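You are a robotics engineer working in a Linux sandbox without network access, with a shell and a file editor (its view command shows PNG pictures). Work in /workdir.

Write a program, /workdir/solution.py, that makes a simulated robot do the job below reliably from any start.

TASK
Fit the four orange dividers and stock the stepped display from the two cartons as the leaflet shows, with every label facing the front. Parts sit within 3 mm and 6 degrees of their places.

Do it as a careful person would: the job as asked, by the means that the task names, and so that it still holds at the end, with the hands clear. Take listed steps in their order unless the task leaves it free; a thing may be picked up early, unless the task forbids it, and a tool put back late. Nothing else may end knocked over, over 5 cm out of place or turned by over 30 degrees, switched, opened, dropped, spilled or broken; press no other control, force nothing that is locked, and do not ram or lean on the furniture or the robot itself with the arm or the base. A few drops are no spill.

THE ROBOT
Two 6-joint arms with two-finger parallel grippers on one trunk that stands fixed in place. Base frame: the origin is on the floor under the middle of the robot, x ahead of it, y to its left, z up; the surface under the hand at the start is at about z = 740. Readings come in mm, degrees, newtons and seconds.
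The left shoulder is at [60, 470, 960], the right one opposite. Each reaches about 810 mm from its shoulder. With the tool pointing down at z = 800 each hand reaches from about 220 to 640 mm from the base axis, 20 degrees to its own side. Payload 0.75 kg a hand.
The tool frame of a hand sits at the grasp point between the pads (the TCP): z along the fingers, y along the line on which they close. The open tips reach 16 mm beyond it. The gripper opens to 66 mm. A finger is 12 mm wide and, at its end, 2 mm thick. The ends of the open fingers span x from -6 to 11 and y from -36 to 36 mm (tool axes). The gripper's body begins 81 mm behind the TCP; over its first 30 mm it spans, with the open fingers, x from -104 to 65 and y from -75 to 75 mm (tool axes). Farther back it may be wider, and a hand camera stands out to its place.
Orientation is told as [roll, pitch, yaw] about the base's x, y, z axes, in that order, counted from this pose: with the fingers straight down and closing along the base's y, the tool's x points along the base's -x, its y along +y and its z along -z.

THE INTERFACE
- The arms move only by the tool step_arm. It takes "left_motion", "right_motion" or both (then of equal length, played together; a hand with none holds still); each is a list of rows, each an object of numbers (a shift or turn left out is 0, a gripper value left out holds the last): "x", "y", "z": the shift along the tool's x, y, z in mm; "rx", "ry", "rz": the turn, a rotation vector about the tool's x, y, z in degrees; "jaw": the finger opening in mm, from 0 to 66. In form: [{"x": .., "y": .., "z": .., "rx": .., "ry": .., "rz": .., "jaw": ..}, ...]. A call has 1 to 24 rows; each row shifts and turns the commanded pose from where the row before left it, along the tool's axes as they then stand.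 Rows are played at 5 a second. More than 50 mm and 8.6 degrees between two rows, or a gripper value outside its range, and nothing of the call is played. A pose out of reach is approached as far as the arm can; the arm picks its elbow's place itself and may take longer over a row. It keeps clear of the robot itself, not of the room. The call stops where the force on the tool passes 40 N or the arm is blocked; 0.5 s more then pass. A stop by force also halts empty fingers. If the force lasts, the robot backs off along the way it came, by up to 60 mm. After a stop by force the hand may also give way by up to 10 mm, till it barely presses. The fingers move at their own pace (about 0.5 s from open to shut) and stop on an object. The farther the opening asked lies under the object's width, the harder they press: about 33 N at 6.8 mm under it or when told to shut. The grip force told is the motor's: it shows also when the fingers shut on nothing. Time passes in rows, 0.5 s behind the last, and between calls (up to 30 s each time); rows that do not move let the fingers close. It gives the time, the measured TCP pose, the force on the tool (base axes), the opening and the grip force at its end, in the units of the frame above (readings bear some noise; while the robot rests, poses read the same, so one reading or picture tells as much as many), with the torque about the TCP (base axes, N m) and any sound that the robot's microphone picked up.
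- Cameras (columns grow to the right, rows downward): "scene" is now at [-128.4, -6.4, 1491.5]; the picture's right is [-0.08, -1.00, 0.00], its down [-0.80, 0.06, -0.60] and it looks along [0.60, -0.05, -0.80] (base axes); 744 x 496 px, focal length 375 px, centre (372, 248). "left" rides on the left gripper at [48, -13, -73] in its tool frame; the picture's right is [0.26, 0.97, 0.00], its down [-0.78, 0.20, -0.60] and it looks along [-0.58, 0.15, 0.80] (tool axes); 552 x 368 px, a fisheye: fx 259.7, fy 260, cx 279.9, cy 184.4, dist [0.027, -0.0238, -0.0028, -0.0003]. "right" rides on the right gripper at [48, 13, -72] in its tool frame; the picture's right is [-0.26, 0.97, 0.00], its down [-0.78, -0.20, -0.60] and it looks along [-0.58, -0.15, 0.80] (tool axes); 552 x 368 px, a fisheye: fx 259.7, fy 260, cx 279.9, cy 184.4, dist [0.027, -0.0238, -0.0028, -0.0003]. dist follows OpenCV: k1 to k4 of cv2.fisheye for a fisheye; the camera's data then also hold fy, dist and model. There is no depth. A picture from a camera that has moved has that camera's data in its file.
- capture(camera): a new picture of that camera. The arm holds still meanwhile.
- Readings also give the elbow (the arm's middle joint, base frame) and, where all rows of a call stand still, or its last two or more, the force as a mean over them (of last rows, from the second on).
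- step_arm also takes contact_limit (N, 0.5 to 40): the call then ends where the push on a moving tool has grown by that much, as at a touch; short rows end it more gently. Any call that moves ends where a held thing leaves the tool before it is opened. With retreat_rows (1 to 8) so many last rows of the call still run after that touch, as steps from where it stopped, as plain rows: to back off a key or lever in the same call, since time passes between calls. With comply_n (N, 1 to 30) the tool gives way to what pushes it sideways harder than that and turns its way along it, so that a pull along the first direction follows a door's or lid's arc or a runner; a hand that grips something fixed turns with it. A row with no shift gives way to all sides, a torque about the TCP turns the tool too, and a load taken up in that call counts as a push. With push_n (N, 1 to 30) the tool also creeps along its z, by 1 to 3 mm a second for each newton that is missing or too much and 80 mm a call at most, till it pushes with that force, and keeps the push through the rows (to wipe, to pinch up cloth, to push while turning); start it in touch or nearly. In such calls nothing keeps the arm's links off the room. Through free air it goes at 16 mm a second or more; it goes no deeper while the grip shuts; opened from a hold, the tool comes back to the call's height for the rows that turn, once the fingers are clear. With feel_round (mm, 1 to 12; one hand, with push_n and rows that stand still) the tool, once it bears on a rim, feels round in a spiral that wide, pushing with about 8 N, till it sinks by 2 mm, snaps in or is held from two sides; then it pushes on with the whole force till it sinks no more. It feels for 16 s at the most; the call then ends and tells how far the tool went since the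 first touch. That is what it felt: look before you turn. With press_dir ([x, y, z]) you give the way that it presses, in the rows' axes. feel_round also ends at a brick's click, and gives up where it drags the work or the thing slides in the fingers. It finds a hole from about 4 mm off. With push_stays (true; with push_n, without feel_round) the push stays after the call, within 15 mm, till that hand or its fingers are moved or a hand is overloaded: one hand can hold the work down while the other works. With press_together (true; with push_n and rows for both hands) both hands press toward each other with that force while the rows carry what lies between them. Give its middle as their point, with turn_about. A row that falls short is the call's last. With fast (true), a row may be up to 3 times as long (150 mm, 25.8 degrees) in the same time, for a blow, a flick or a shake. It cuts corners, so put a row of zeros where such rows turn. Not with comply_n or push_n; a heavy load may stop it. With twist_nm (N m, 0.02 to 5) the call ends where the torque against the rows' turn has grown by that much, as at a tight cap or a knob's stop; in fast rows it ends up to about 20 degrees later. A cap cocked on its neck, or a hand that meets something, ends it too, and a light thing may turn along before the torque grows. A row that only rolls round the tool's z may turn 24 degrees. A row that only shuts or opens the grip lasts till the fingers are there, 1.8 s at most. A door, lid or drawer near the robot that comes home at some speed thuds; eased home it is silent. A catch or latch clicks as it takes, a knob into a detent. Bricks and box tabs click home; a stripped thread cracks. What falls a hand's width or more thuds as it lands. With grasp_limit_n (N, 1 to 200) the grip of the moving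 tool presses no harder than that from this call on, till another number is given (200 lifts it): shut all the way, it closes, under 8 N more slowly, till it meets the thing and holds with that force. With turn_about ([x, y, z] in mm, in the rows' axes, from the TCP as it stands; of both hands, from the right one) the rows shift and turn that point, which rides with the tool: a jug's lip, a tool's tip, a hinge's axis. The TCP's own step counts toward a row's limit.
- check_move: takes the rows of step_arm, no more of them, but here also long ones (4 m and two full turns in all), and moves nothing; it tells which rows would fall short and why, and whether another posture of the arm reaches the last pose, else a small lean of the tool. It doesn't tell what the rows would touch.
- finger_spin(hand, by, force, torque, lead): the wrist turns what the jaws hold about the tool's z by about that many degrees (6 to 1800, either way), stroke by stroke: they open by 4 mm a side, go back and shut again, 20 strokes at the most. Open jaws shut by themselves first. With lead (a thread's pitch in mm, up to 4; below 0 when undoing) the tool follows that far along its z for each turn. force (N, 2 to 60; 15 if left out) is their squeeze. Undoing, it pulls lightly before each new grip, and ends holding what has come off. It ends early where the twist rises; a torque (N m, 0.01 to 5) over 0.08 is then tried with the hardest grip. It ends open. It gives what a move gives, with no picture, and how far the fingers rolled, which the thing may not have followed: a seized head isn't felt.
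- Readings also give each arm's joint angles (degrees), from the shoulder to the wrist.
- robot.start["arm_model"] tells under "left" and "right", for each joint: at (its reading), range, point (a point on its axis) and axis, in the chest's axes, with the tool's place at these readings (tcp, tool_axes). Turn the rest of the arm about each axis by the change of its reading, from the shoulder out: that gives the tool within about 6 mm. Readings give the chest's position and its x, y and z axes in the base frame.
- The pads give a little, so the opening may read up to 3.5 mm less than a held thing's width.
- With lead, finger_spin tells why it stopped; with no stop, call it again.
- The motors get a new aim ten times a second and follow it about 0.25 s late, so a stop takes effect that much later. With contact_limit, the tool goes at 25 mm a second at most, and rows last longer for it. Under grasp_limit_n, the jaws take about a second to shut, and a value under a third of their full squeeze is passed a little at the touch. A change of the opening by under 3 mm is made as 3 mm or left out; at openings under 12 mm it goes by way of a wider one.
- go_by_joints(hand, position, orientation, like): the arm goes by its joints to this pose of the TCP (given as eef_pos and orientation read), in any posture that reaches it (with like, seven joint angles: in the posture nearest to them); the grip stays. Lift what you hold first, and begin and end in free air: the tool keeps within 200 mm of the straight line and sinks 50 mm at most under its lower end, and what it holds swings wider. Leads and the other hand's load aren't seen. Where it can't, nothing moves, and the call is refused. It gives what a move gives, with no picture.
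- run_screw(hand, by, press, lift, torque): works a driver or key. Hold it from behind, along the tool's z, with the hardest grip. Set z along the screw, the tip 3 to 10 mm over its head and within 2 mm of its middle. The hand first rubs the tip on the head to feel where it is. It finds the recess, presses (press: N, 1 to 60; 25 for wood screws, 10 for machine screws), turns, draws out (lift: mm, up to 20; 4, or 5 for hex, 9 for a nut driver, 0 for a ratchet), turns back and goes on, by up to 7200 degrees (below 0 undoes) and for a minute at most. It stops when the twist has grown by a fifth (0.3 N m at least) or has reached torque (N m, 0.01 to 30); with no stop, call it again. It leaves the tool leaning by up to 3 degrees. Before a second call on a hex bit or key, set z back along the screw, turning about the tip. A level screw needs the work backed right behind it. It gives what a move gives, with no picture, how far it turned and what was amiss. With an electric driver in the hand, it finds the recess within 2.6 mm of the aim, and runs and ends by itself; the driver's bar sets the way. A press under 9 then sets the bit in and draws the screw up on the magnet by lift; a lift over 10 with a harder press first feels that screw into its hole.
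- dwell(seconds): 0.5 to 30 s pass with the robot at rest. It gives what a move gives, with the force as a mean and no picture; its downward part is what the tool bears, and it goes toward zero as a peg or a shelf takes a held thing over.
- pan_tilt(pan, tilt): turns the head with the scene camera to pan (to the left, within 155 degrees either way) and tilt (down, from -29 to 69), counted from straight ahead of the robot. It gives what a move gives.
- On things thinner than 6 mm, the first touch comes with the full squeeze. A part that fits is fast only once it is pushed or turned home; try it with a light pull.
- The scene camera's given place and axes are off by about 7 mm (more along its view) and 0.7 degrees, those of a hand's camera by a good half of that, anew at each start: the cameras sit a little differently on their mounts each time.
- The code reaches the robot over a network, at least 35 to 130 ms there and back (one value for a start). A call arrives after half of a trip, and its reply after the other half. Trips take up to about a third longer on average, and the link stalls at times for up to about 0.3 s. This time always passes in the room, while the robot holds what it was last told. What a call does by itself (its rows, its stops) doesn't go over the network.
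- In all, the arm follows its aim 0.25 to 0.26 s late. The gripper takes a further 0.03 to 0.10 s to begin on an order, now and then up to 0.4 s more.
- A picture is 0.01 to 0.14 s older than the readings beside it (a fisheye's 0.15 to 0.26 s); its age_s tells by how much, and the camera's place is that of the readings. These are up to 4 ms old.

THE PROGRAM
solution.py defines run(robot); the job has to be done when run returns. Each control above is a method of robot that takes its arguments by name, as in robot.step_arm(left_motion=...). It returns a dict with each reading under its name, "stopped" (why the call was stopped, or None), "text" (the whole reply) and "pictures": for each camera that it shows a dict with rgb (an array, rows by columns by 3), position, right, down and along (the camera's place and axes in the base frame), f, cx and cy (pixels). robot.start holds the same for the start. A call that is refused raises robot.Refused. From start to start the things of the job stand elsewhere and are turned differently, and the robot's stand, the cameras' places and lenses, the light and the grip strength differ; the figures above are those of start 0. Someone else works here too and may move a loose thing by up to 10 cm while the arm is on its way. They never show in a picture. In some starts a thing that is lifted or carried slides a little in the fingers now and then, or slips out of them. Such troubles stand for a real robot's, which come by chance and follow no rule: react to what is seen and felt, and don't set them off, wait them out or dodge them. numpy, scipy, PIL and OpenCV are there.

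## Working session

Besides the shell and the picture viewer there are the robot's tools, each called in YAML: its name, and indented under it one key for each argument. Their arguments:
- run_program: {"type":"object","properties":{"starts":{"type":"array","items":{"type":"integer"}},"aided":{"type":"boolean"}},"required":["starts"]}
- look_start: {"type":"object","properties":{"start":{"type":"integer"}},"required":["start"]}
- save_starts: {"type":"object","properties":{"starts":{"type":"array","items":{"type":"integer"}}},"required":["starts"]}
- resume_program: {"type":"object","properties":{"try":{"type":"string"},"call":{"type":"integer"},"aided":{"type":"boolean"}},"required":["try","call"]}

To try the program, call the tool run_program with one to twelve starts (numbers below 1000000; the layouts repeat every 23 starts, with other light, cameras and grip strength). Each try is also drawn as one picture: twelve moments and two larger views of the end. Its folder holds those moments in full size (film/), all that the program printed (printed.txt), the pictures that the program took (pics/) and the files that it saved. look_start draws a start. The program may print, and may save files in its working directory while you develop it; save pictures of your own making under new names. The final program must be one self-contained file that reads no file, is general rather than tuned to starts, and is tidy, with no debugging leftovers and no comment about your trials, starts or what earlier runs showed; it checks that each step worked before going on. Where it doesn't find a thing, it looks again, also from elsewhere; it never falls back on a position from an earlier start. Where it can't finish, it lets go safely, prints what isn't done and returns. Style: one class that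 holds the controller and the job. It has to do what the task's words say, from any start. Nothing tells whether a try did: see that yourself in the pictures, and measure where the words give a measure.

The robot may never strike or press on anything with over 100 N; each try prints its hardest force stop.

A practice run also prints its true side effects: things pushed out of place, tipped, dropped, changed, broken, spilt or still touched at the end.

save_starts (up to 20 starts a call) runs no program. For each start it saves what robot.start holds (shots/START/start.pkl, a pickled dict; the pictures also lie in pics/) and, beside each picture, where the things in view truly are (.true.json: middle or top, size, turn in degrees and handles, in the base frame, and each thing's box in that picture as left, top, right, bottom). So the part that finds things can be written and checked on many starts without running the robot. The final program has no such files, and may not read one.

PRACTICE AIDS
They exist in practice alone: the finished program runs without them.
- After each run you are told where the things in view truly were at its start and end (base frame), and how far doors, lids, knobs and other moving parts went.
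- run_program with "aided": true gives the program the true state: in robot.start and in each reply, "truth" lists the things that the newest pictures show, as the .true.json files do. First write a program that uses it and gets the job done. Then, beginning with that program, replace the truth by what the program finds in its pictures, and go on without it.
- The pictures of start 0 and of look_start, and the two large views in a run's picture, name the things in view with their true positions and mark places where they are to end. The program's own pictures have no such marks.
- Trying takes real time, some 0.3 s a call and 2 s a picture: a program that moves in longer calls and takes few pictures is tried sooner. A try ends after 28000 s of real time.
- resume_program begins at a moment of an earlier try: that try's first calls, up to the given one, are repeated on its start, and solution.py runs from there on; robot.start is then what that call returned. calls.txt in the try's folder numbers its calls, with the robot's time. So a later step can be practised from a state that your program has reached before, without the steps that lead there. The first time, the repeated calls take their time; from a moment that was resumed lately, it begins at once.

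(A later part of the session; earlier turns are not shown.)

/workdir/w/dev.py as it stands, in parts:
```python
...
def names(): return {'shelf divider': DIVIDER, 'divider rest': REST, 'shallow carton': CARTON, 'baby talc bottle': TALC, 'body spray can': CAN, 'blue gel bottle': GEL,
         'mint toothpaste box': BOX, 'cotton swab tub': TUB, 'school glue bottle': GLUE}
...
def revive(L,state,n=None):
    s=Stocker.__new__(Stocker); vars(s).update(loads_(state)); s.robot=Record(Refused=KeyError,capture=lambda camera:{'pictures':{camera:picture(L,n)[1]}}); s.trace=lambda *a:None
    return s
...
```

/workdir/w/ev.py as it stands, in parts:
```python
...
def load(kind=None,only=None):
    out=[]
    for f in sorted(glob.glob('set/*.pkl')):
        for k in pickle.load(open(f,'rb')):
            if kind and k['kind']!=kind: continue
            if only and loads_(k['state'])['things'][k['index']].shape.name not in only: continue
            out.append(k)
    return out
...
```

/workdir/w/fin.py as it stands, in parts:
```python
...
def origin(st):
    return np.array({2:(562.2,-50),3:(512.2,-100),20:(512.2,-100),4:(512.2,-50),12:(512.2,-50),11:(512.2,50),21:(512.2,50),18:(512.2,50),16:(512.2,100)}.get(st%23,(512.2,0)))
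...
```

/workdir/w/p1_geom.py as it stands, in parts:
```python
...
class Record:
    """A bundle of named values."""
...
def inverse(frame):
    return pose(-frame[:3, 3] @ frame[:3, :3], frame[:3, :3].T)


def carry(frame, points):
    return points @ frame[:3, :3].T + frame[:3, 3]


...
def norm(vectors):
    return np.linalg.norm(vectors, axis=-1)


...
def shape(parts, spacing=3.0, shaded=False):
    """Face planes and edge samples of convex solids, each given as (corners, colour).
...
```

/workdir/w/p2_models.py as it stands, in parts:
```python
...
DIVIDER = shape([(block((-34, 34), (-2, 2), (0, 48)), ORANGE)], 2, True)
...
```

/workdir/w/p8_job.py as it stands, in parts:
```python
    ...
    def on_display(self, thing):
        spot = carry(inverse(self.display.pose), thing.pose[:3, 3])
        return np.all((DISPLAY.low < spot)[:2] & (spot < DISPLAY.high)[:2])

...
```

```bash
cd /workdir; grep -n "leg\|look talc" runs/023_start33/trace.txt | cut -c1-160 | sed -n 1,70p; cat w/neg.py | head -30
```

```text
4:#75 leg divider left pitch 60 az -0 [-33.12   0.    39.  ] to [655.  33. 785.] True 3.7 t 290
17:#103 leg divider right pitch 35 az -0 [-8.03  0.   43.47] to [ 655. -126.  785.] True 1.3 t 350
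28:#130 leg divider left pitch 35 az -0 [-8.03  0.   43.47] to [567.  33. 751.] True 1.2 t 406
41:#162 leg divider right pitch 24 az -0 [-5.69  0.   44.79] to [ 567. -126.  751.] True 0.5 t 470
54:#191 leg can right pitch 24 az 110 [  0.   0. 116.] to [280.  75. 740.] False 3.2 t 545
62:#208 leg can right pitch 53 az 40 [  0.   0. 116.] to [654.  -9. 785.] True 1.5 t 581
79:   #239 look talc True m 0.62 l 0.90 true-est [-3.  -2.9  3.4] yaw -0.1 tilt 0 z0 744 
80:#239 leg talc left pitch 45 az -50 [ -2.73   3.25 161.24] to [654.  80. 785.] True 0.7 t 640
81:   #242 look talc True m 0.54 l 0.24 true-est [-2.7 -3.5  3.5] yaw -0.7 tilt 0 z0 744 
88:   #260 look talc True m 0.66 l 0.88 true-est [-5.3 -0.9  1.9] yaw -0.1 tilt 0 z0 786 OFF [-0.1 -1.5 -0.2 -0.9]
89:#260 leg talc left pitch 45 az -40 [ -3.25   2.73 161.24] to [654.  80. 785.] True 0.7 t 681
90:   #263 look talc True m 0.64 l 0.01 true-est [-5.2 -2.2  2.1] yaw -1.5 tilt 0 z0 786 OFF [-0.1 -0.3 -0.5  0.6]
99:   #278 look talc True m 0.67 l 0.88 true-est [-5.7 -1.5  1.9] yaw 0.3 tilt 0 z0 786 OFF [-0.7 -2.9 -0.3 -1.2]
100:#278 leg talc left pitch 45 az -40 [ -3.25   2.73 161.24] to [655.  82. 785.] True 0.7 t 706
101:   #281 look talc True m 0.65 l 0.01 true-est [-5.6 -2.6  2.2] yaw -1.2 tilt 0 z0 786 OFF [-0.7 -1.8 -0.5  0.3]
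109:   #295 look talc True m 0.68 l 0.88 true-est [-5.8 -1.   2. ] yaw -0.3 tilt 0 z0 786 OFF [ 0.5 -1.5 -0.3 -0.6]
112:#302 leg can right pitch 24 az 110 [  0.   0. 116.] to [280.  75. 740.] False 2.4 t 757
120:#320 leg can right pitch 45 az 20 [ 0.  0. 88.] to [654. -84. 785.] True 0.7 t 790
131:#342 leg can right pitch 45 az 20 [ 0.  0. 88.] to [654. -84. 785.] True 0.8 t 830
143:#361 leg can right pitch 45 az 20 [ 0.  0. 88.] to [655. -85. 785.] True 0.8 t 860
152:   #380 look talc True m 0.60 l 0.32 true-est [-3.8 -1.8  3. ] yaw -0.1 tilt 0 z0 744 
153:   #383 look talc True m 0.56 l 0.00 true-est [-3.  -3.1  2.2] yaw -4.0 tilt 0 z0 744 
154:   #388 look talc True m 0.69 l 0.89 true-est [-0.9 -2.   3.7] yaw -0.1 tilt 0 z0 744 
155:#388 leg talc left pitch 35 az -10 [ -3.39   0.6  161.91] to [655. 169. 785.] True 0.4 t 918
156:   #390 look talc True m 0.48 l 0.26 true-est [-2.2 -2.6  3.1] yaw 0.0 tilt 0 z0 744 
171:   #414 look talc True m 0.62 l 0.90 true-est [-5.3 -0.8  2. ] yaw 0.1 tilt 0 z0 786 OFF [ 2.  -2.1 -0.4 -0.1]
172:#414 leg talc left pitch 35 az -30 [ -2.98   1.72 161.91] to [655. 169. 785.] True 0.3 t 967
173:   #416 look talc True m 0.48 l 0.05 true-est [-5.1 -3.6  2.3] yaw 0.9 tilt 0 z0 786 OFF [ 1.7  0.8 -0.6 -0.8]
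185:   #433 look talc True m 0.52 l 0.90 true-est [-5.5 -0.9  2.1] yaw 0.6 tilt 0 z0 786 OFF [ 0.2 -3.  -0.4  0.4]
186:#433 leg talc left pitch 35 az -30 [ -2.98   1.72 161.91] to [654. 170. 785.] True 0.3 t 997
187:   #435 look talc True m 0.53 l 0.14 true-est [-5.6 -3.1  2.4] yaw 0.7 tilt 0 z0 786 OFF [ 0.3 -0.6 -0.7  0.3]
202:   #455 look talc True m 0.61 l 0.90 true-est [-4.8 -1.3  2. ] yaw 0.3 tilt 0 z0 786 OFF [-0.5 -1.5 -0.3 -0.2]
204:#458 leg gel right pitch 35 az 20 [ 0.  0. 78.] to [ 654. -171.  785.] True 0.5 t 1038
215:#480 leg gel right pitch 35 az 20 [ 0.  0. 78.] to [ 654. -171.  785.] True 0.5 t 1080
232:#504 leg gel right pitch 35 az 10 [ 0.  0. 78.] to [ 654. -171.  785.] True 0.5 t 1109
250:#531 leg toothpaste left pitch 14 az 90 [-4.4  0.  36. ] to [567. 124. 751.] True 3.4 t 1155
274:#566 leg toothpaste left pitch 14 az -90 [-4.4  0.  36. ] to [567. 124. 751.] True 2.3 t 1208
290:#589 leg toothpaste left pitch 14 az -90 [-4.4  0.  36. ] to [566. 124. 751.] True 2.6 t 1245
306:#612 leg toothpaste left pitch 14 az -90 [-4.4  0.  36. ] to [565. 123. 751.] True 2.6 t 1282
318:#636 leg toothpaste left pitch 0 az 50 [ 0.  0. 28.] to [280.  75. 740.] False 8.8 t 1323
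326:#655 leg toothpaste left pitch 18 az -93 [-4.4  0.  36. ] to [567. 124. 784.] True 0.7 t 1355
336:#676 leg toothpaste left pitch 18 az -93 [-4.4  0.  36. ] to [567. 124. 784.] True 0.7 t 1397
347:#694 leg toothpaste left pitch 18 az -93 [-4.4  0.  36. ] to [566. 125. 784.] True 0.7 t 1428
359:#716 leg tub right pitch 35 az 30 [-3.48 -2.01 84.73] to [567.  -9. 751.] True 0.5 t 1467
371:#739 leg tub right pitch 35 az 30 [-3.48 -2.01 84.73] to [567.  -9. 751.] True 0.5 t 1502
389:#764 leg tub right pitch 24 az 50 [-1.83 -2.18 85.39] to [567. -84. 751.] True 0.3 t 1534
402:#791 leg glue right pitch 24 az -0 [-4.47  0.   96.05] to [ 567. -170.  751.] True 0.2 t 1580
428:   #841 look talc True m 0.65 l 0.86 true-est [-5.8 -0.9  2.2] yaw -0.3 tilt 0 z0 786 OFF [ 0.4 -1.6 -0.5 -0.6]
430:   #847 look talc True m 0.57 l 0.88 true-est [-4.9 -1.4  2.2] yaw 0.3 tilt 0 z0 786 OFF [-0.3 -1.6 -0.5 -0.3]
from ev import *
def neg(k):
    s=Stocker.__new__(Stocker); vars(s).update(loads_(k['state'])); p=dict(k['pic']); p['rgb']=cv2.imdecode(p['rgb'],1)
    s.robot=Record(capture=lambda camera:{'pictures':{camera:p}}); t=s.things[k['index']]; got=Record(); a=dev.locate; out=[]
    def g(view,*x): got.found=a(view,*x); return got.found
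    dev.locate=g; P=t.pose; rng=np.random.default_rng(k['n']); known=t.known
    for d in (0,rng.uniform(20,70)):
        an=rng.uniform(0,6.3); t.pose=shifted(P,d*np.array([np.cos(an),np.sin(an),0])); t.known=known; s.look(k['hand'],t,*k['args']); f=got.found
        if d==0: good=f.pose
        out.append((t.shape.name,d,norm((f.pose-good)[:2,3]),f.match,f.label,k['run'][9:],k['n']))
    dev.locate=a; return out
if __name__=='__main__':
    with mp.Pool(2) as P: R=[r for q in P.map(neg,load('look')[::2],2) for r in q]
    for name in sorted({r[0] for r in R}):
        G=sorted([r[3:5] for r in R if r[0]==name and r[1]==0]); B=sorted([r[3:5] for r in R if r[0]==name and r[2]>4],reverse=True)
        print(name,len(G),'good',' '.join('%.2f/%.2f'%g for g in G[:6]),'| bad',len(B),' '.join('%.2f/%.2f'%g for g in B[:6]),'maxl %.2f'%max(b[1] for b in B))
```

```bash
cd /workdir/w; export OMP_NUM_THREADS=1 OPENBLAS_NUM_THREADS=1; cat lookst.py relst.py; python3 lookst.py 023; python3 relst.py 023
```

```text
# error of looks at things on the display, relative to the display
from fin import *
from collections import defaultdict
R=defaultdict(list)
for d in sorted(sum([glob.glob('../runs/%s*'%a) for a in sys.argv[1:]],[])):
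    L=pickle.load(open(d+'/log.pkl','rb')); b=L['base']; st=int(d.split('start')[1])
    for k in L['looks']:
        if k['kind']!='look': continue
        s=revive(L,k['state']); t=s.things[k['index']]
        if not s.on_display(Record(pose=k['after'])) or np.allclose(t.pose,k['after']): continue
        est=carry(inverse(s.display.pose)@k['after'],Z*t.shape.high[2]/2); tr=[x for x in L['log'][k['n']-b][2].get('truth') or [] if names().get(x['name']) is t.shape]
        if not tr: continue
        x=min(tr,key=lambda x:norm(x['centre']-np.r_[origin(st),740]-est)); e=x['centre']-np.r_[origin(st),740]-est
        pitch=np.degrees(np.arccos(-s.tool(k['hand'])[2,2]))
        R[t.shape.name].append([*e,wrapped(x['yaw']+90-heading(inverse(s.display.pose)@k['after']),180),st,k['n'],pitch,k['hand']=='left'])
for n,v in R.items():
    v=np.array(v); print(n.ljust(11),len(v),'mean',v[:,:4].mean(0),'std',v[:,:4].std(0),'max',norm(v[:,:2]).max().round(1), 'by start',[(int(a),v[v[:,4]==a,:2].mean(0).round(1).tolist()) for a in np.unique(v[:,4])])
# movement of things at release
from dev import *
rows=[]
for d in sorted(sum([glob.glob('../runs/%s*'%a) for a in sys.argv[1:]],[])):
    L=pickle.load(open(d+'/log.pkl','rb')); b=L['base']; K=L['looks']
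    for k,m in zip(K,K[1:]):
        if k['kind']=='held' and m['kind']=='look' and m['index']==k['index'] and m['n']-k['n']<8:
            s=revive(L,k['state']); t=s.things[k['index']]; h=k['hand']
            if t.shape is DIVIDER or not s.on_display(Record(pose=k['after'])): continue
            T0=s.tool(h); rep=L['log'][k['n']+1-b]; 
            if 'jaw' not in rep[1].get(h+'_motion',[{}])[0]: continue
            T1=s.tool(h,read_pose(rep[2],h)); foot=inverse(T0)@k['after']; dt=(T1@foot-T0@foot)[:3,3]
            mv=(m['after']-k['after'])[:3,3]; y=unit(T0[:3,1]*[1,1,0]); x=np.cross(y,Z); x*=np.sign(x@T0[:3,2]+1e-6); R=np.array([x,y]).T
            tilt=k['after'][:2,2]@R[:2]*57.3
            print(d[-7:],k['n'],t.shape.name[:4].ljust(4),h[0],'pitch %2.0f'%np.degrees(np.arccos(-T0[2,2])),'drop %4.1f'%-mv[2],'tilt',tilt.round(1),'moved(f,s)',(mv@R).round(1),'tool',np.r_[dt@R,dt[2]].round(1),'jaw',s.arms[h].jaw,rep[1][h+'_motion'][0]['jaw'],'yaw %.1f'%wrapped(heading(m['after'])-heading(k['after']),180))
divider     116 mean [-0.34 -0.1   1.59 -0.39] std [0.43 0.52 0.43 0.72] max 3.0 by start [(25, [-0.5, -0.2]), (29, [-0.5, -0.2]), (31, [-0.1, -0.4]), (33, [-0.1, 0.2]), (36, [-0.1, -0.0]), (38, [-0.2, 0.4]), (40, [-0.1, 0.0]), (42, [-0.2, -0.1])]
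talc        52 mean [ 0.66 -0.01  2.1   0.15] std [0.49 0.71 0.16 0.42] max 2.8 by start [(25, [0.4, 0.3]), (29, [0.8, 0.8]), (31, [0.5, 0.3]), (33, [0.8, -0.6]), (36, [0.9, -0.0]), (38, [0.4, 0.1]), (40, [0.8, 0.3]), (42, [0.7, -0.3])]
can         66 mean [0.7  0.27 1.11 0.46] std [0.31 0.5  0.13 0.62] max 1.9 by start [(25, [0.4, 0.1]), (29, [0.6, 0.3]), (31, [0.5, 0.4]), (33, [0.9, -0.2]), (36, [0.9, 0.7]), (38, [0.8, 0.3]), (40, [0.9, -0.0]), (42, [0.8, 0.5])]
gel         34 mean [ 0.88  0.41  0.96 -0.78] std [0.33 0.89 0.11 0.35] max 2.9 by start [(25, [1.1, 1.6]), (29, [0.7, 0.5]), (31, [1.3, -0.4]), (33, [1.1, -0.2]), (36, [0.5, 1.0]), (38, [0.7, -0.1]), (40, [0.9, 0.1]), (42, [1.0, 0.8])]
toothpaste  58 mean [ 0.36  0.44  1.38 -0.  ] std [0.33 0.41 0.28 0.28] max 1.4 by start [(25, [0.4, 0.4]), (29, [0.1, 0.4]), (31, [0.5, 0.5]), (33, [0.4, 0.5]), (36, [0.3, 0.4]), (38, [0.5, 0.5]), (40, [0.1, 0.2]), (42, [0.6, 0.6])]
tub         46 mean [0.32 0.17 1.63 0.25] std [0.32 0.29 0.13 0.33] max 1.1 by start [(25, [0.4, 0.3]), (29, [0.1, 0.4]), (31, [0.6, 0.0]), (33, [0.3, 0.1]), (36, [0.1, 0.3]), (38, [0.4, 0.2]), (40, [0.4, -0.1]), (42, [0.2, -0.1])]
glue        20 mean [ 0.47 -0.14  0.52  0.11] std [0.2  0.37 0.05 0.41] max 1.0 by start [(25, [0.2, 0.2]), (29, [0.5, -0.1]), (31, [0.4, 0.2]), (33, [0.8, -0.4]), (36, [0.6, -0.5]), (38, [0.7, 0.2]), (40, [0.3, -0.5]), (42, [0.7, -0.7])]
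start25 710 talc l pitch 66 drop  1.0 tilt [0.3 0. ] moved(f,s) [-0.2  0. ] tool [ 0.9  1.  -6.2] jaw 42.6 66.0 yaw 0.2
start25 765 can  r pitch 59 drop  3.2 tilt [-0.8  0. ] moved(f,s) [-0.   0.3] tool [ 1.5 -0.7 -0.3] jaw 46.7 66.0 yaw 0.4
start25 795 can  r pitch 60 drop  0.4 tilt [0.3 0.3] moved(f,s) [-0.9  0.1] tool [-0.2 -0.1 -0.3] jaw 46.1 66.0 yaw 2.1
start25 834 talc l pitch 57 drop  0.8 tilt [0.1 0. ] moved(f,s) [8.  3.7] tool [ 0.1  1.1 -0. ] jaw 41.2 66.0 yaw -1.8
start25 869 talc l pitch 51 drop  2.3 tilt [0.2 0.1] moved(f,s) [-1.7 -1.1] tool [0.9 0.8 2.7] jaw 41.2 66.0 yaw 0.0
start25 896 talc l pitch 53 drop  0.0 tilt [ 0.1 -0.1] moved(f,s) [-1. -2.] tool [0.7 0.9 0.1] jaw 41.2 66.0 yaw 0.4
start25 923 can  r pitch 46 drop  2.3 tilt [-0.2  0.1] moved(f,s) [0.9 0.3] tool [-0.9  0.3 -2.1] jaw 47.3 66.0 yaw -0.2
start25 938 can  r pitch 45 drop  0.6 tilt [-0.4 -0.1] moved(f,s) [ 1.4 -0.1] tool [ 0.4 -0.7 -1.1] jaw 47.6 66.0 yaw -0.4
start25 958 can  r pitch 44 drop  0.8 tilt [-1.1  0.1] moved(f,s) [-0.   0.3] tool [-1.1 -0.4  0.6] jaw 47.0 66.0 yaw -0.1
start25 981 gel  r pitch 35 drop  1.8 tilt [-0.2 -0.1] moved(f,s) [-0.2 -0.2] tool [ 0.2 -0.   1.6] jaw 50.2 66.0 yaw 0.0
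start25 1027 toot l pitch 27 drop  2.3 tilt [-1.2 -3.1] moved(f,s) [-0.7  0.3] tool [-0.5 -0.4 -0.7] jaw 40.9 52.0 yaw 0.2
start25 1055 toot l pitch 26 drop  4.3 tilt [-0.3 -2.2] moved(f,s) [-0.1  0. ] tool [ 0.4 -0.9 -1.7] jaw 40.9 56.0 yaw 0.3
start25 1115 toot l pitch 26 drop  3.1 tilt [-0.1 -1. ] moved(f,s) [-0.6  1.9] tool [-0.2 -0.2 -1.1] jaw 40.6 66.0 yaw 0.2
start25 1136 toot l pitch 27 drop  2.7 tilt [-0.7 -0.3] moved(f,s) [0.4 2.3] tool [ 0.4 -0.2 -0.3] jaw 40.6 66.0 yaw -1.8
start25 1160 toot l pitch 27 drop  0.3 tilt [-0.1 -0.6] moved(f,s) [-0.3  3.3] tool [-0.1 -0.5  1.1] jaw 40.6 60.0 yaw -1.0
start25 1177 toot l pitch 27 drop  1.0 tilt [ 0.1 -0.2] moved(f,s) [-0.1  4.2] tool [ 0.6 -0.2 -0. ] jaw 40.0 66.0 yaw -1.5
start25 1195 toot l pitch 27 drop  2.1 tilt [-0.2 -1.2] moved(f,s) [-0.4  1.3] tool [-0.6  0.  -0.9] jaw 41.2 66.0 yaw 0.7
start25 1229 tub  r pitch 35 drop  0.1 tilt [-0.1 -0.1] moved(f,s) [ 0.4 -0.3] tool [ 0.1 -0.1 -0.1] jaw 53.6 66.0 yaw 0.6
start25 1254 tub  r pitch 35 drop -0.1 tilt [-0.1 -0.1] moved(f,s) [-0.1 -0. ] tool [-0.1 -0.2 -0.3] jaw 53.9 66.0 yaw 0.3
start25 1295 tub  r pitch 24 drop -0.2 tilt [-0.1 -0. ] moved(f,s) [-0.8  0. ] tool [-0.   0.1 -0.2] jaw 53.9 66.0 yaw -0.8
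start25 1312 tub  r pitch 24 drop -0.0 tilt [-0.1  0.1] moved(f,s) [-0.3 -0.1] tool [-0.1 -0.2 -0.8] jaw 53.9 66.0 yaw -0.6
start25 1334 glue r pitch 24 drop  1.3 tilt [-0.3 -0.2] moved(f,s) [-2.3 -0.1] tool [-1.6  1.  -1.6] jaw 16.8 43.0 yaw -1.3
start25 1353 glue r pitch 24 drop  1.5 tilt [-0.1  0. ] moved(f,s) [-0.1  0.6] tool [ 0.3 -1.  -0.9] jaw 16.8 43.0 yaw 0.7
start29 291 can  r pitch 55 drop  1.8 tilt [ 0.1 -0.4] moved(f,s) [1.9 0.8] tool [1.1 0.1 5.1] jaw 46.1 66.0 yaw 1.2
start29 309 can  r pitch 53 drop  1.3 tilt [-0.4  0. ] moved(f,s) [-0.2 -0.6] tool [-0.2 -0.4 -0.3] jaw 47.4 66.0 yaw 2.8
start29 348 talc l pitch 46 drop  0.1 tilt [0.2 0. ] moved(f,s) [0.4 0.5] tool [-0.6  0.  -0.4] jaw 41.0 66.0 yaw -0.4
start29 378 can  r pitch 35 drop  2.7 tilt [-0.3  0.4] moved(f,s) [1.5 0.6] tool [-1.1 -0.1 -0.4] jaw 47.5 66.0 yaw 0.4
start29 395 can  r pitch 35 drop  0.1 tilt [ 0.3 -0.1] moved(f,s) [0.4 0.3] tool [ 0.1 -0.2 -0.3] jaw 47.5 66.0 yaw 0.3
start29 428 gel  r pitch 33 drop  1.0 tilt [-0.5  0.1] moved(f,s) [0.1 0.7] tool [ 0.  -0.1 -0.4] jaw 50.2 66.0 yaw 0.6
start29 450 gel  r pitch 35 drop  0.9 tilt [-0.1 -0. ] moved(f,s) [-0.3  1.5] tool [-0.1 -0.4 -0.2] jaw 49.4 66.0 yaw -0.3
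start29 475 talc l pitch 35 drop  2.2 tilt [-0.2  0.2] moved(f,s) [-0.4  1. ] tool [ 0.4 -0.4  0.1] jaw 41.1 66.0 yaw 0.3
start29 497 toot l pitch 14 drop  1.7 tilt [-0.1 -0.3] moved(f,s) [-1.2 -0.1] tool [-1.1 -0.2 -1.9] jaw 41.8 56.0 yaw -0.6
start29 521 toot l pitch 13 drop  0.3 tilt [ 0.  -0.5] moved(f,s) [-1.4  0.4] tool [ 0.6 -0.1 -0.1] jaw 41.1 56.0 yaw 0.0
start29 553 toot l pitch 16 drop  1.8 tilt [-0.5 -2.1] moved(f,s) [-1.9 -0.3] tool [-0.9 -1.1 -2.3] jaw 40.6 66.0 yaw 0.2
start29 571 toot l pitch 17 drop  0.8 tilt [-0.2 -0.7] moved(f,s) [-1.5 -1. ] tool [-0.6 -1.5 -1.4] jaw 41.1 66.0 yaw -0.1
start29 597 toot l pitch 15 drop  0.9 tilt [-0.2  0.1] moved(f,s) [-0.9  0.8] tool [1.2 0.4 0. ] jaw 40.8 66.0 yaw 0.2
start29 630 tub  r pitch 34 drop  2.3 tilt [-0.6 -0.2] moved(f,s) [ 1.5 -0.2] tool [-2.2  0.1 -1.7] jaw 53.8 66.0 yaw -2.2
start29 650 tub  r pitch 35 drop  1.2 tilt [-0.1  0.1] moved(f,s) [ 0.5 -0.8] tool [-2.2 -1.3 -3.7] jaw 54.1 66.0 yaw 0.1
start29 677 tub  r pitch 24 drop  2.7 tilt [0.2 0.1] moved(f,s) [0.4 0.2] tool [-0.1 -0.7 -0.8] jaw 54.1 66.0 yaw -0.7
start29 719 glue r pitch 23 drop  0.8 tilt [-0.1  0. ] moved(f,s) [-1.1  0.4] tool [-0.5 -0.3 -1.2] jaw 17.0 43.0 yaw 1.3
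start29 734 glue r pitch 24 drop  0.3 tilt [ 0.3 -0.3] moved(f,s) [-0.2 -0.4] tool [ 0.   1.3 -0.9] jaw 16.8 43.0 yaw 0.0
start31 230 can  r pitch 54 drop -0.4 tilt [ 0. -0.] moved(f,s) [1.4 0.2] tool [-2.2  0.2 -4.3] jaw 47.0 66.0 yaw 1.5
start31 248 can  r pitch 60 drop  0.8 tilt [-0.2  0.1] moved(f,s) [0.4 0.5] tool [-0.2  1.5 -0.2] jaw 46.1 66.0 yaw 1.2
start31 287 talc l pitch 45 drop  0.4 tilt [0.3 0.1] moved(f,s) [0.4 0.9] tool [0.3 1.5 0.5] jaw 42.3 66.0 yaw 0.9
start31 315 can  r pitch 45 drop  2.0 tilt [-0.1 -0.2] moved(f,s) [0.7 1.8] tool [ 1.8 -2.1  0.3] jaw 47.3 66.0 yaw -0.7
start31 333 can  r pitch 45 drop  0.2 tilt [-0.  0.] moved(f,s) [0.6 2.2] tool [-0.4 -0.5 -0.4] jaw 47.3 66.0 yaw -0.8
start31 355 can  r pitch 45 drop  2.0 tilt [-0.2  0. ] moved(f,s) [1.3 2.2] tool [ 0.2 -0.7 -0.5] jaw 47.6 66.0 yaw -0.5
start31 377 can  r pitch 45 drop  0.3 tilt [-0.7  0. ] moved(f,s) [-0.1  2.1] tool [-0.7 -0.2 -0.3] jaw 47.3 66.0 yaw -1.3
start31 403 talc l pitch 35 drop -0.2 tilt [0. 0.] moved(f,s) [ 0.1 -0.5] tool [-0.1  0.2  0.6] jaw 41.5 66.0 yaw -0.4
start31 431 gel  r pitch 35 drop  0.4 tilt [-0.4  0.3] moved(f,s) [1.1 1.9] tool [ 1.6 -1.1  0.5] jaw 50.2 66.0 yaw -0.1
start31 463 toot l pitch 14 drop  3.0 tilt [0.7 0.2] moved(f,s) [-2.7  0. ] tool [-0.2  0.3 -1. ] jaw 42.3 56.0 yaw -0.5
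start31 478 toot l pitch 16 drop  2.1 tilt [-0.2 -0.3] moved(f,s) [-1.2 -0. ] tool [-1.4 -1.5 -3.1] jaw 42.0 56.0 yaw -0.0
start31 504 toot l pitch 18 drop  1.7 tilt [ 0.2 -0.3] moved(f,s) [-0.4 -0.5] tool [ 0.4  0.2 -1.6] jaw 42.0 66.0 yaw 0.1
start31 536 tub  r pitch 36 drop  2.5 tilt [-0.2 -0.2] moved(f,s) [ 2.2 -0. ] tool [-0.3 -0.  -0.5] jaw 53.9 66.0 yaw 0.4
start31 558 tub  r pitch 35 drop  0.2 tilt [-0.1 -0.2] moved(f,s) [ 0.5 -0. ] tool [-1.3  0.1 -2. ] jaw 53.9 66.0 yaw 0.5
start31 586 tub  r pitch 24 drop  0.5 tilt [ 0.2 -0.1] moved(f,s) [-0.8  0.1] tool [-0.   0.8 -0.9] jaw 53.9 66.0 yaw -0.3
start31 611 glue r pitch 24 drop  0.5 tilt [-0.2 -0. ] moved(f,s) [-0.2 -0.1] tool [-0.4  0.2 -0.4] jaw 16.8 43.0 yaw -0.2
start33 231 can  r pitch 53 drop  2.5 tilt [ 0.  -0.1] moved(f,s) [-0.6  1. ] tool [1.  0.2 2.1] jaw 46.3 66.0 yaw 1.0
start33 255 talc l pitch 45 drop  1.0 tilt [ 0.  -0.1] moved(f,s) [ 1.1 -1.2] tool [2.1 1.1 7.6] jaw 42.2 66.0 yaw -1.0
start33 273 talc l pitch 45 drop  1.3 tilt [-0.1  0.3] moved(f,s) [ 0.6 -2.4] tool [-0.1  0.7  0.6] jaw 42.5 66.0 yaw -1.2
start33 290 talc l pitch 45 drop  1.1 tilt [-0.   0.1] moved(f,s) [ 1.  -2.5] tool [ 2.3 -0.3  1.4] jaw 42.5 66.0 yaw -1.2
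start33 337 can  r pitch 45 drop  1.2 tilt [-0.4 -0.1] moved(f,s) [1.9 1. ] tool [ 0.5 -0.7 -0. ] jaw 47.5 66.0 yaw -1.1
start33 356 can  r pitch 45 drop  0.2 tilt [-0.5 -0.1] moved(f,s) [-0.7  0.9] tool [ 0.4 -0.  -0. ] jaw 47.5 66.0 yaw -0.7
start33 372 can  r pitch 45 drop  1.6 tilt [-0.3 -0. ] moved(f,s) [0.1 1.7] tool [-0.6 -0.2 -0.7] jaw 47.5 66.0 yaw -0.4
start33 410 talc l pitch 35 drop  0.6 tilt [ 0.1 -0. ] moved(f,s) [ 2.  -2.4] tool [0.5 0.  0.6] jaw 41.5 66.0 yaw -0.1
start33 429 talc l pitch 35 drop  0.9 tilt [ 0.2 -0.1] moved(f,s) [ 1.2 -2.1] tool [-0.   0.9 -0.2] jaw 42.5 66.0 yaw 0.6
start33 451 talc l pitch 35 drop  1.9 tilt [0.2 0.1] moved(f,s) [ 2.  -1.5] tool [ 0.1 -0.  -0.1] jaw 42.2 66.0 yaw 0.0
start33 475 gel  r pitch 35 drop  2.0 tilt [-0.1 -0.2] moved(f,s) [0.3 0.9] tool [-0.  -0.1 -0.2] jaw 50.2 66.0 yaw -0.5
start33 499 gel  r pitch 35 drop -0.1 tilt [-0.6 -0.3] moved(f,s) [1.2 0.6] tool [ 0.   0.1 -0.2] jaw 50.4 66.0 yaw 0.5
start33 523 gel  r pitch 35 drop  0.5 tilt [ 0.1 -0.1] moved(f,s) [0.2 1.3] tool [-0.  -0.2 -0.2] jaw 49.7 66.0 yaw -0.2
start33 561 toot l pitch 13 drop  2.1 tilt [0.4 0.3] moved(f,s) [-2.2 -1.9] tool [ 1.2  0.7 -3.3] jaw 42.0 56.0 yaw -0.3
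start33 584 toot l pitch 15 drop  1.4 tilt [-0.3 -0. ] moved(f,s) [0.5 2.1] tool [-0.   0.3 -0.3] jaw 41.8 56.0 yaw 0.4
start33 607 toot l pitch 14 drop  2.2 tilt [0.1 0. ] moved(f,s) [1.2 1.8] tool [ 0.2 -0.1 -0.3] jaw 42.0 56.0 yaw 0.1
start33 624 toot l pitch 15 drop  1.4 tilt [-0.  -0.2] moved(f,s) [-0.2  1.2] tool [-2.5 -0.7 -2.9] jaw 42.0 56.0 yaw 0.3
start33 671 toot l pitch 18 drop  0.9 tilt [-0.1 -1.3] moved(f,s) [-1.5  0.7] tool [-0.8  0.6 -0.7] jaw 41.8 66.0 yaw 0.1
start33 689 toot l pitch 19 drop  0.8 tilt [ 0.  -1.5] moved(f,s) [-0.3  1.3] tool [ 0.1 -0.1 -0.5] jaw 42.0 66.0 yaw 0.0
start33 707 toot l pitch 19 drop  0.1 tilt [ 0.  -0.4] moved(f,s) [-0.1  1. ] tool [-0.1 -0.1 -0.4] jaw 42.0 66.0 yaw -0.1
start33 735 tub  r pitch 35 drop  2.5 tilt [-0.1 -0.1] moved(f,s) [ 2.3 -1.3] tool [ 0.4  0.4 -1.6] jaw 54.0 66.0 yaw 0.2
start33 757 tub  r pitch 34 drop  0.3 tilt [0.2 0. ] moved(f,s) [-0.1  0.2] tool [ 1.   1.  -0.4] jaw 53.8 66.0 yaw 0.2
start33 782 tub  r pitch 24 drop  0.3 tilt [-0.1  0.3] moved(f,s) [-0.1 -0.2] tool [ 0.2  0.7 -1.8] jaw 54.0 66.0 yaw 0.0
start33 817 glue r pitch 25 drop -0.0 tilt [0.3 0. ] moved(f,s) [1.  0.1] tool [ 0.4 -0.3 -0. ] jaw 16.8 43.0 yaw 0.3
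start36 233 can  r pitch 53 drop  2.8 tilt [-0.5 -0.2] moved(f,s) [1.  0.5] tool [ 0.1 -1.4 -2.3] jaw 47.0 66.0 yaw 1.6
start36 255 can  r pitch 53 drop  1.5 tilt [-0.1 -0.2] moved(f,s) [1.7 0.1] tool [ 1.4  0.1 -0.7] jaw 47.5 66.0 yaw 1.6
start36 284 can  r pitch 52 drop -0.2 tilt [-0.2 -0.1] moved(f,s) [0.4 0.4] tool [-1.9  0.2 -6.9] jaw 46.4 66.0 yaw 1.1
start36 317 talc l pitch 44 drop  0.4 tilt [-0.1 -0.1] moved(f,s) [-0.3 -0.4] tool [-0.1  0.  -0.4] jaw 42.1 66.0 yaw 0.6
start36 351 can  r pitch 45 drop -0.3 tilt [0.1 0.1] moved(f,s) [1.3 1.6] tool [-0.8  0.3 -3.3] jaw 47.5 66.0 yaw -1.1
start36 379 talc l pitch 45 drop  2.0 tilt [ 0.1 -0.3] moved(f,s) [0.7 1.3] tool [0.6 0.  0.3] jaw 41.0 66.0 yaw 0.2
start36 402 talc l pitch 35 drop  2.4 tilt [ 0.1 -0.1] moved(f,s) [-0.  -0.6] tool [-0.1  0.9 -0.4] jaw 42.4 66.0 yaw 0.1
start36 427 gel  r pitch 35 drop -0.0 tilt [-0.2  0.1] moved(f,s) [-0.8  2.4] tool [-2.1 -0.7 -3.5] jaw 28.4 54.0 yaw 1.4
start36 444 gel  r pitch 35 drop  0.0 tilt [-0.5 -0.1] moved(f,s) [-0.7  1. ] tool [-0.4 -0.9 -0.6] jaw 49.7 66.0 yaw -0.3
start36 462 gel  r pitch 35 drop  0.2 tilt [-0.1 -0.1] moved(f,s) [0.1 1.8] tool [-0.2 -0.2 -0.8] jaw 49.4 66.0 yaw -0.5
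start36 493 toot l pitch 14 drop  2.3 tilt [-0.   0.3] moved(f,s) [-1.7  0.1] tool [-0.2  0.8 -0.3] jaw 42.1 56.0 yaw -0.2
start36 511 toot l pitch 15 drop  1.2 tilt [-0.2 -0.3] moved(f,s) [-0.4 -0.5] tool [-0.1 -0.3 -0.1] jaw 42.1 56.0 yaw -0.1
start36 535 toot l pitch 14 drop  1.0 tilt [-0.2  0.1] moved(f,s) [ 1.  -0.4] tool [ 1.1 -0.5 -2. ] jaw 42.1 66.0 yaw -0.0
start36 552 toot l pitch 18 drop  2.4 tilt [ 0.1 -0.3] moved(f,s) [-1.   0.2] tool [-0.3 -0.3 -0.7] jaw 42.1 66.0 yaw -0.0
start36 580 tub  r pitch 35 drop  1.6 tilt [ 0.1 -0.1] moved(f,s) [ 2.2 -2.2] tool [ 0.4  0.1 -0.3] jaw 54.0 66.0 yaw -0.2
start36 595 tub  r pitch 35 drop  2.0 tilt [-0.3 -0.2] moved(f,s) [-0.2  0.9] tool [-2.3  0.7 -3.4] jaw 54.0 66.0 yaw -0.1
start36 618 tub  r pitch 24 drop  0.7 tilt [-0.3 -0.3] moved(f,s) [-0.8 -0.6] tool [-1.5 -0.5 -1.8] jaw 54.0 66.0 yaw -0.4
start36 642 glue r pitch 24 drop  0.9 tilt [0.  0.1] moved(f,s) [0.4 0.1] tool [-1.2 -2.1 -2.1] jaw 17.0 43.0 yaw -0.8
start38 243 can  r pitch 55 drop  0.4 tilt [ 0.5 -0. ] moved(f,s) [ 2.3 -0.5] tool [ 0.  -0.7 -0. ] jaw 47.7 66.0 yaw -1.5
start38 273 can  r pitch 53 drop -0.4 tilt [ 0.6 -0.2] moved(f,s) [0.4 0.3] tool [ 0.  -0.8 -0. ] jaw 47.3 66.0 yaw 2.4
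start38 314 talc l pitch 44 drop  0.2 tilt [-0.2  0. ] moved(f,s) [ 0.9 -0.3] tool [1.6 0.1 5.2] jaw 42.3 66.0 yaw -0.2
start38 349 can  r pitch 45 drop  1.0 tilt [0.1 0. ] moved(f,s) [1.2 1. ] tool [-0.2  0.2 -0.5] jaw 47.5 66.0 yaw -0.7
start38 367 can  r pitch 45 drop  0.2 tilt [-0.1 -0.1] moved(f,s) [ 0.8 -0.3] tool [ 0.3 -0.1  0.1] jaw 47.3 66.0 yaw 0.7
start38 394 gel  r pitch 35 drop  0.9 tilt [-1.1 -0.2] moved(f,s) [0.8 2. ] tool [0.4 0.4 0. ] jaw 50.4 66.0 yaw -0.3
start38 412 gel  r pitch 34 drop  0.1 tilt [-0.2  0. ] moved(f,s) [0.4 1.6] tool [0.1 0.1 0. ] jaw 50.6 66.0 yaw -0.1
start38 451 talc l pitch 44 drop  3.1 tilt [-0.1  0.3] moved(f,s) [-0.5 -2.6] tool [1.6 0.2 1.2] jaw 42.3 66.0 yaw -0.2
start38 472 talc l pitch 34 drop  0.4 tilt [ 0.1 -0.1] moved(f,s) [ 0.2 -0.5] tool [0.5 0.  0.2] jaw 42.3 66.0 yaw -0.2
start38 493 toot l pitch 15 drop  2.0 tilt [-0.1  0.1] moved(f,s) [-1.3 -0.2] tool [-0.7 -0.5 -1.3] jaw 41.6 56.0 yaw 0.3
start38 518 toot l pitch 19 drop  2.9 tilt [-0.7 -0.7] moved(f,s) [-0.5  0.1] tool [-0.9  0.6 -0.2] jaw 42.3 66.0 yaw 0.1
start38 546 tub  r pitch 35 drop  2.6 tilt [-0.1 -0.2] moved(f,s) [ 1.7 -0.9] tool [-0.2  0.  -2.5] jaw 53.6 66.0 yaw 0.2
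start38 572 tub  r pitch 24 drop  0.5 tilt [-0.   0.1] moved(f,s) [-0.7  0.8] tool [-1.8  1.1 -2.3] jaw 53.8 66.0 yaw -0.5
start38 590 tub  r pitch 24 drop  0.6 tilt [0.2 0.3] moved(f,s) [ 0.9 -0.2] tool [-0.4 -1.4 -0.5] jaw 53.8 66.0 yaw -0.9
start38 617 glue r pitch 24 drop  0.6 tilt [0.1 0.2] moved(f,s) [0.  0.1] tool [ 0.1 -0.1 -0.2] jaw 16.7 43.0 yaw -0.5
start40 223 can  r pitch 51 drop  1.0 tilt [-0.3 -0. ] moved(f,s) [-1.4 -0.2] tool [-0.1 -0.4 -1.3] jaw 47.5 66.0 yaw -1.3
start40 246 talc l pitch 45 drop  1.5 tilt [ 0.4 -0.2] moved(f,s) [0.8 0.3] tool [ 1.6 -0.3 -1.2] jaw 42.5 66.0 yaw 0.7
start40 299 can  r pitch 45 drop  0.0 tilt [-0.3  0. ] moved(f,s) [-0.5 -0. ] tool [-0.5 -0.3 -1. ] jaw 47.3 66.0 yaw -0.8
start40 323 talc l pitch 35 drop  1.1 tilt [0.2 0.1] moved(f,s) [0.8 0.3] tool [ 0.2 -0.7 -0.2] jaw 42.5 66.0 yaw -0.9
start40 349 gel  r pitch 35 drop  0.4 tilt [0.  0.1] moved(f,s) [0.7 0.9] tool [-0.5 -0.8 -0.9] jaw 28.3 54.0 yaw 11.4
start40 367 gel  r pitch 35 drop  1.2 tilt [0.2 0.2] moved(f,s) [1.  0.7] tool [-0.5 -0.1 -0.5] jaw 49.7 66.0 yaw -0.9
start40 398 toot l pitch 14 drop  2.6 tilt [-0.1 -0. ] moved(f,s) [-1.1 -0.7] tool [-0.1  0.3 -0.4] jaw 42.2 56.0 yaw 0.1
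start40 423 toot l pitch 14 drop  1.8 tilt [-0.3 -0.1] moved(f,s) [ 0.5 -0.4] tool [-0.1 -0.2 -0.5] jaw 42.0 66.0 yaw 0.2
start40 451 tub  r pitch 35 drop  0.0 tilt [ 0.1 -0.1] moved(f,s) [0.  0.1] tool [0.6 0.2 0. ] jaw 53.8 66.0 yaw 0.3
start40 476 tub  r pitch 25 drop  1.0 tilt [-0.6 -0.1] moved(f,s) [-1.5  0.1] tool [-2.3 -0.7 -1.9] jaw 53.8 66.0 yaw 0.5
start40 506 glue r pitch 24 drop  1.2 tilt [0.1 0.2] moved(f,s) [-0.   0.8] tool [ 0.6  0.7 -0.8] jaw 16.8 43.0 yaw 0.4
start42 226 can  r pitch 52 drop  1.6 tilt [ 0.1 -0.2] moved(f,s) [ 2.2 -0.2] tool [-1.8  0.5 -3.5] jaw 47.6 66.0 yaw 1.6
start42 248 can  r pitch 53 drop  0.2 tilt [ 0.2 -0.1] moved(f,s) [0.7 1. ] tool [-0.1 -0.1  0.1] jaw 47.3 66.0 yaw 2.1
start42 287 talc l pitch 44 drop -0.1 tilt [0.1 0. ] moved(f,s) [ 0.  -0.9] tool [ 0.1 -0.6  0.5] jaw 42.4 66.0 yaw -0.1
start42 315 can  r pitch 46 drop  0.9 tilt [-0.8 -0. ] moved(f,s) [2.  1.4] tool [ 0.1  1.6 -0.9] jaw 47.3 66.0 yaw -0.7
start42 333 can  r pitch 45 drop  0.3 tilt [ 0.1 -0.1] moved(f,s) [1.2 0.9] tool [0.2 0.4 0. ] jaw 47.3 66.0 yaw 1.0
start42 359 talc l pitch 45 drop  1.3 tilt [-0.2 -0. ] moved(f,s) [ 0.2 -2.6] tool [ 0.5 -0.2 -0.4] jaw 41.1 66.0 yaw -0.3
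start42 385 talc l pitch 35 drop  1.4 tilt [-0.   0.4] moved(f,s) [ 0.2 -0.5] tool [-0.3  0.  -0.6] jaw 42.4 66.0 yaw -0.4
start42 410 talc l pitch 35 drop  0.5 tilt [ 0.1 -0. ] moved(f,s) [ 0.8 -0.5] tool [-1.   0.1 -0.6] jaw 42.4 66.0 yaw -0.2
start42 440 gel  r pitch 35 drop  0.1 tilt [-0.   0.1] moved(f,s) [0.7 2.6] tool [ 0.1 -0.4 -0.2] jaw 50.2 66.0 yaw -0.4
start42 457 gel  r pitch 35 drop  0.2 tilt [-0.4 -0.1] moved(f,s) [0.7 1.8] tool [-0.3 -0.1 -0.3] jaw 50.2 66.0 yaw -0.0
start42 475 gel  r pitch 35 drop -0.1 tilt [-0.   0.2] moved(f,s) [0.1 2.2] tool [ 0.2 -0.2 -0.1] jaw 49.7 66.0 yaw -0.4
start42 503 toot l pitch 14 drop  2.1 tilt [-0.1  0.1] moved(f,s) [-2.  -1.5] tool [ 0.6  1.3 -3. ] jaw 42.1 56.0 yaw -0.3
start42 521 toot l pitch 15 drop  1.6 tilt [-0.4 -0.2] moved(f,s) [-0.3 -0.2] tool [-0.5 -1.1 -1.9] jaw 42.1 56.0 yaw -0.2
start42 562 toot l pitch 18 drop  1.9 tilt [-0.1 -0.4] moved(f,s) [-0.9  0.7] tool [-0.9 -1.3 -3.1] jaw 41.6 66.0 yaw -0.2
start42 595 tub  r pitch 35 drop  0.5 tilt [ 0.2 -0.2] moved(f,s) [ 1.7 -1.2] tool [ 0.5  0.1 -0.2] jaw 53.8 66.0 yaw 0.3
start42 621 tub  r pitch 24 drop  1.2 tilt [-0.1  0.2] moved(f,s) [-0.4  0.3] tool [ 0.5  1.7 -1.3] jaw 53.8 66.0 yaw -1.0
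start42 646 glue r pitch 24 drop  0.5 tilt [-0.1  0.2] moved(f,s) [0.5 0.1] tool [-0.6  0.7 -0.4] jaw 16.9 43.0 yaw 1.2
```

```bash
cd /workdir/w; export OMP_NUM_THREADS=1 OPENBLAS_NUM_THREADS=1; cat > lookst2.py <<'E'
from fin import *
from collections import defaultdict
R=defaultdict(list)
for d in sorted(sum([glob.glob('../runs/%s*'%a) for a in sys.argv[1:]],[])):
    L=pickle.load(open(d+'/log.pkl','rb')); b=L['base']; st=int(d.split('start')[1]); K=L['looks']
    for k,nx in zip(K,K[1:]+[None]):
        if k['kind']!='look': continue
        s=revive(L,k['state']); t=s.things[k['index']]
        if not s.on_display(Record(pose=k['after'])) or np.allclose(t.pose,k['after']) or t.shape is DIVIDER: continue
        est=carry(inverse(s.display.pose)@k['after'],Z*t.shape.high[2]/2); tr=[x for x in L['log'][k['n']-b][2].get('truth') or [] if names().get(x['name']) is t.shape]
        if not tr: continue
        x=min(tr,key=lambda x:norm(x['centre']-np.r_[origin(st),740]-est)); e=x['centre']-np.r_[origin(st),740]-est
        R[t.shape.name,'pre' if nx and nx['kind']=='held' else 'insp'].append([*e,st,k['n']])
for n,v in sorted(R.items()):
    v=np.array(v); w=v[norm(v[:,:2]-v[:,:2].mean(0)).argmax()]; print(str(n).ljust(24),len(v),'mean',v[:,:2].mean(0),'std',v[:,:2].std(0),'worst',w[[0,1,3,4]].round(1))
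E
python3 lookst2.py 022 023
```

```text
('can', 'insp')          89 mean [0.65 0.14] std [0.29 0.33] worst [  1.3   0.9  36.  662. ]
('can', 'pre')           29 mean [0.59 0.52] std [0.31 0.64] worst [  1.   -0.8  41.  349. ]
('gel', 'insp')          46 mean [0.89 0.11] std [0.27 0.52] worst [   1.2    2.4   25.  1384. ]
('gel', 'pre')           16 mean [0.87 0.64] std [0.4  1.12] worst [ -0.1   2.7  36.  452. ]
('glue', 'insp')         34 mean [ 0.39 -0.11] std [0.27 0.39] worst [   0.     0.5   25.  1395. ]
('glue', 'pre')          4 mean [ 0.22 -0.01] std [0.23 0.25] worst [ -0.1   0.3  35.  645. ]
('talc', 'insp')         74 mean [0.7  0.19] std [0.31 0.58] worst [  0.7  -3.4  37.  316. ]
('talc', 'pre')          14 mean [ 0.39 -0.72] std [0.66 0.82] worst [  1.2  -2.5  33.  416. ]
('toothpaste', 'insp')   72 mean [0.34 0.26] std [0.3 0.3] worst [  -0.4    0.4   25.  1388. ]
('toothpaste', 'pre')    27 mean [0.32 0.88] std [0.29 0.28] worst [ -0.2   1.2  29.  561. ]
('tub', 'insp')          81 mean [0.33 0.15] std [0.32 0.31] worst [  1.    0.5  31.  540. ]
('tub', 'pre')           21 mean [0.22 0.02] std [0.35 0.41] worst [  -0.5    0.4   25.  1235. ]
```

```bash
cd /workdir; grep -n "look talc" runs/022_start37/trace.txt | cut -c1-150; grep -n "look gel" runs/023_start25/trace.txt | cut -c1-150; echo; grep -h "look.*OFF" runs/02[23]*/trace.txt | awk '$3!="divider"{l=$8; k=$3" "(l<0.5?"<.5":l<0.7?"<.7":"ok"); n[k]++} END{for(k in n) print k,n[k]}' | sort
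```

```text
116:   #294 look talc True m 0.60 l 0.88 true-est [-8.5 10.1 -0.7] yaw 0.3 tilt 0 z0 744 
118:   #297 look talc True m 0.55 l 0.35 true-est [-7.5  9.7 -1.7] yaw 0.3 tilt 0 z0 744 
126:   #316 look talc True m 0.68 l 0.86 true-est [-4.4  5.6  1. ] yaw 0.9 tilt 0 z0 786 OFF [ 0.2  3.  -0.4 -0.1]
128:   #318 look talc True m 0.59 l 0.26 true-est [-4.3  9.1  0.8] yaw 0.8 tilt 0 z0 786 OFF [ 0.1 -0.4 -0.2  0. ]
146:   #341 look talc True m 0.59 l 0.88 true-est [-4.3  9.7  0.9] yaw 0.7 tilt 0 z0 786 OFF [-0.9 -1.1 -0.3 -0.9]
176:   #393 look talc True m 0.69 l 0.85 true-est [-7.  10.2 -0.7] yaw 0.3 tilt 0 z0 744 
178:   #396 look talc True m 0.57 l 0.51 true-est [-6.4  9.3 -2.5] yaw 0.5 tilt 0 z0 744 
186:   #414 look talc True m 0.62 l 0.88 true-est [-5.6  9.6  0.6] yaw 0.9 tilt 0 z0 786 OFF [ 1.1 -0.3  0.   0.9]
409:   #795 look talc True m 0.58 l 0.88 true-est [-4.5  9.7  1. ] yaw 0.6 tilt 0 z0 786 OFF [-0.7 -1.1 -0.4 -0.8]
411:   #801 look talc True m 0.61 l 0.87 true-est [-5.7  9.3  0.6] yaw 0.7 tilt 0 z0 786 OFF [ 1.2  0.  -0.   1.1]
352:   #965 look gel True m 0.65 l 0.85 true-est [-1.1  2.2  5.1] yaw -0.9 tilt 0 z0 744 
354:   #968 look gel True m 0.59 l 0.89 true-est [0.2 2.8 5.9] yaw -0.1 tilt 0 z0 744 
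362:   #985 look gel True m 0.60 l 0.84 true-est [0.8 0.  3.7] yaw -0.4 tilt 0 z0 786 OFF [ 0.7  0.  -0.1 -0.5]
614:   #1384 look gel True m 0.62 l 0.84 true-est [0.9 1.7 3.8] yaw -0.6 tilt 0 z0 786 OFF [ 0.7 -1.6 -0.2 -0.3]

can <.7 9
can ok 109
gel <.5 1
gel ok 61
glue ok 38
talc <.5 9
talc <.7 4
talc ok 75
toothpaste ok 99
tub <.5 4
tub <.7 6
tub ok 92
```

```bash
cd /workdir/w; export OMP_NUM_THREADS=1 OPENBLAS_NUM_THREADS=1; cat see.py | head -30; python3 see.py 023_start25 "(1384,)" 500 && cp a.png b.png; python3 see.py 022_start37 "(316,)" 500; python3 -c "
import cv2,numpy as np
a,b=cv2.imread('a.png'),cv2.imread('b.png'); cv2.imwrite('a.png',np.hstack([a,b]))"
```

```text
from dev import *
def replay(L,k):
    """redo a look; returns stocker, thing, view, found"""
    global locate, locate_held
    import dev
    s=revive(L,k['state'],k['n']); t=s.things[k['index']]; got=Record()
    a,b=dev.locate,dev.locate_held
    def w(f):
        def g(view,*x): got.view=view; got.found=f(view,*x); return got.found
        return g
    dev.locate,dev.locate_held=w(a),w(b); got.before=t.pose
    try: got.ok=s.look(k['hand'],t,*k['args']) if k['kind']=='look' else s.watch_load(k['hand'],*k['args'])
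    finally: dev.locate,dev.locate_held=a,b
    return s,t,got
def draw(s,t,got,sc=2,size=150,text=''):
    v=got.view; c=project(v,carry(got.found.pose,t.shape.middle)); x=int(np.clip(c[0]-size,0,552-2*size)); y=int(np.clip(c[1]-size,0,368-2*size)) if size<184 else 0
    im=show(v,[got.found,s.display],s.obstacles(t)+v.blockers+[got.found],sc if size<184 else 1.3,roi=(x,y,x+2*size,y+2*size) if size<184 else None); cv2.putText(im,text,(4,16),0,.55,(255,255,0),2); return im
if __name__=='__main__':
    L=runlog(sys.argv[1]); ims=[]; want=eval(sys.argv[2]); size=int(sys.argv[3]) if len(sys.argv)>3 else 120
    for k in L['looks']:
        if k['n'] in want:
            s,t,got=replay(L,k); f=got.found; ims.append(draw(s,t,got,240/size,size,'%d %s m%.2f l%.2f'%(k['n'],k['kind'],f.match,getattr(f,'label',0))))
            print(k['n'],difference(got.before,f.pose),np.sqrt(np.diag(f.doubt)))
    save('a.png',grid(ims,min(3,len(ims))))
1384 [-0.   -1.63 -0.06  0.04 -0.05  0.22] [0.27 0.3  0.27 0.16 0.16 0.83]
316 [ 0.82  2.97 -0.43 -0.03 -0.09 -0.22] [0.27 0.28 0.25 0.13 0.14 0.49]
```

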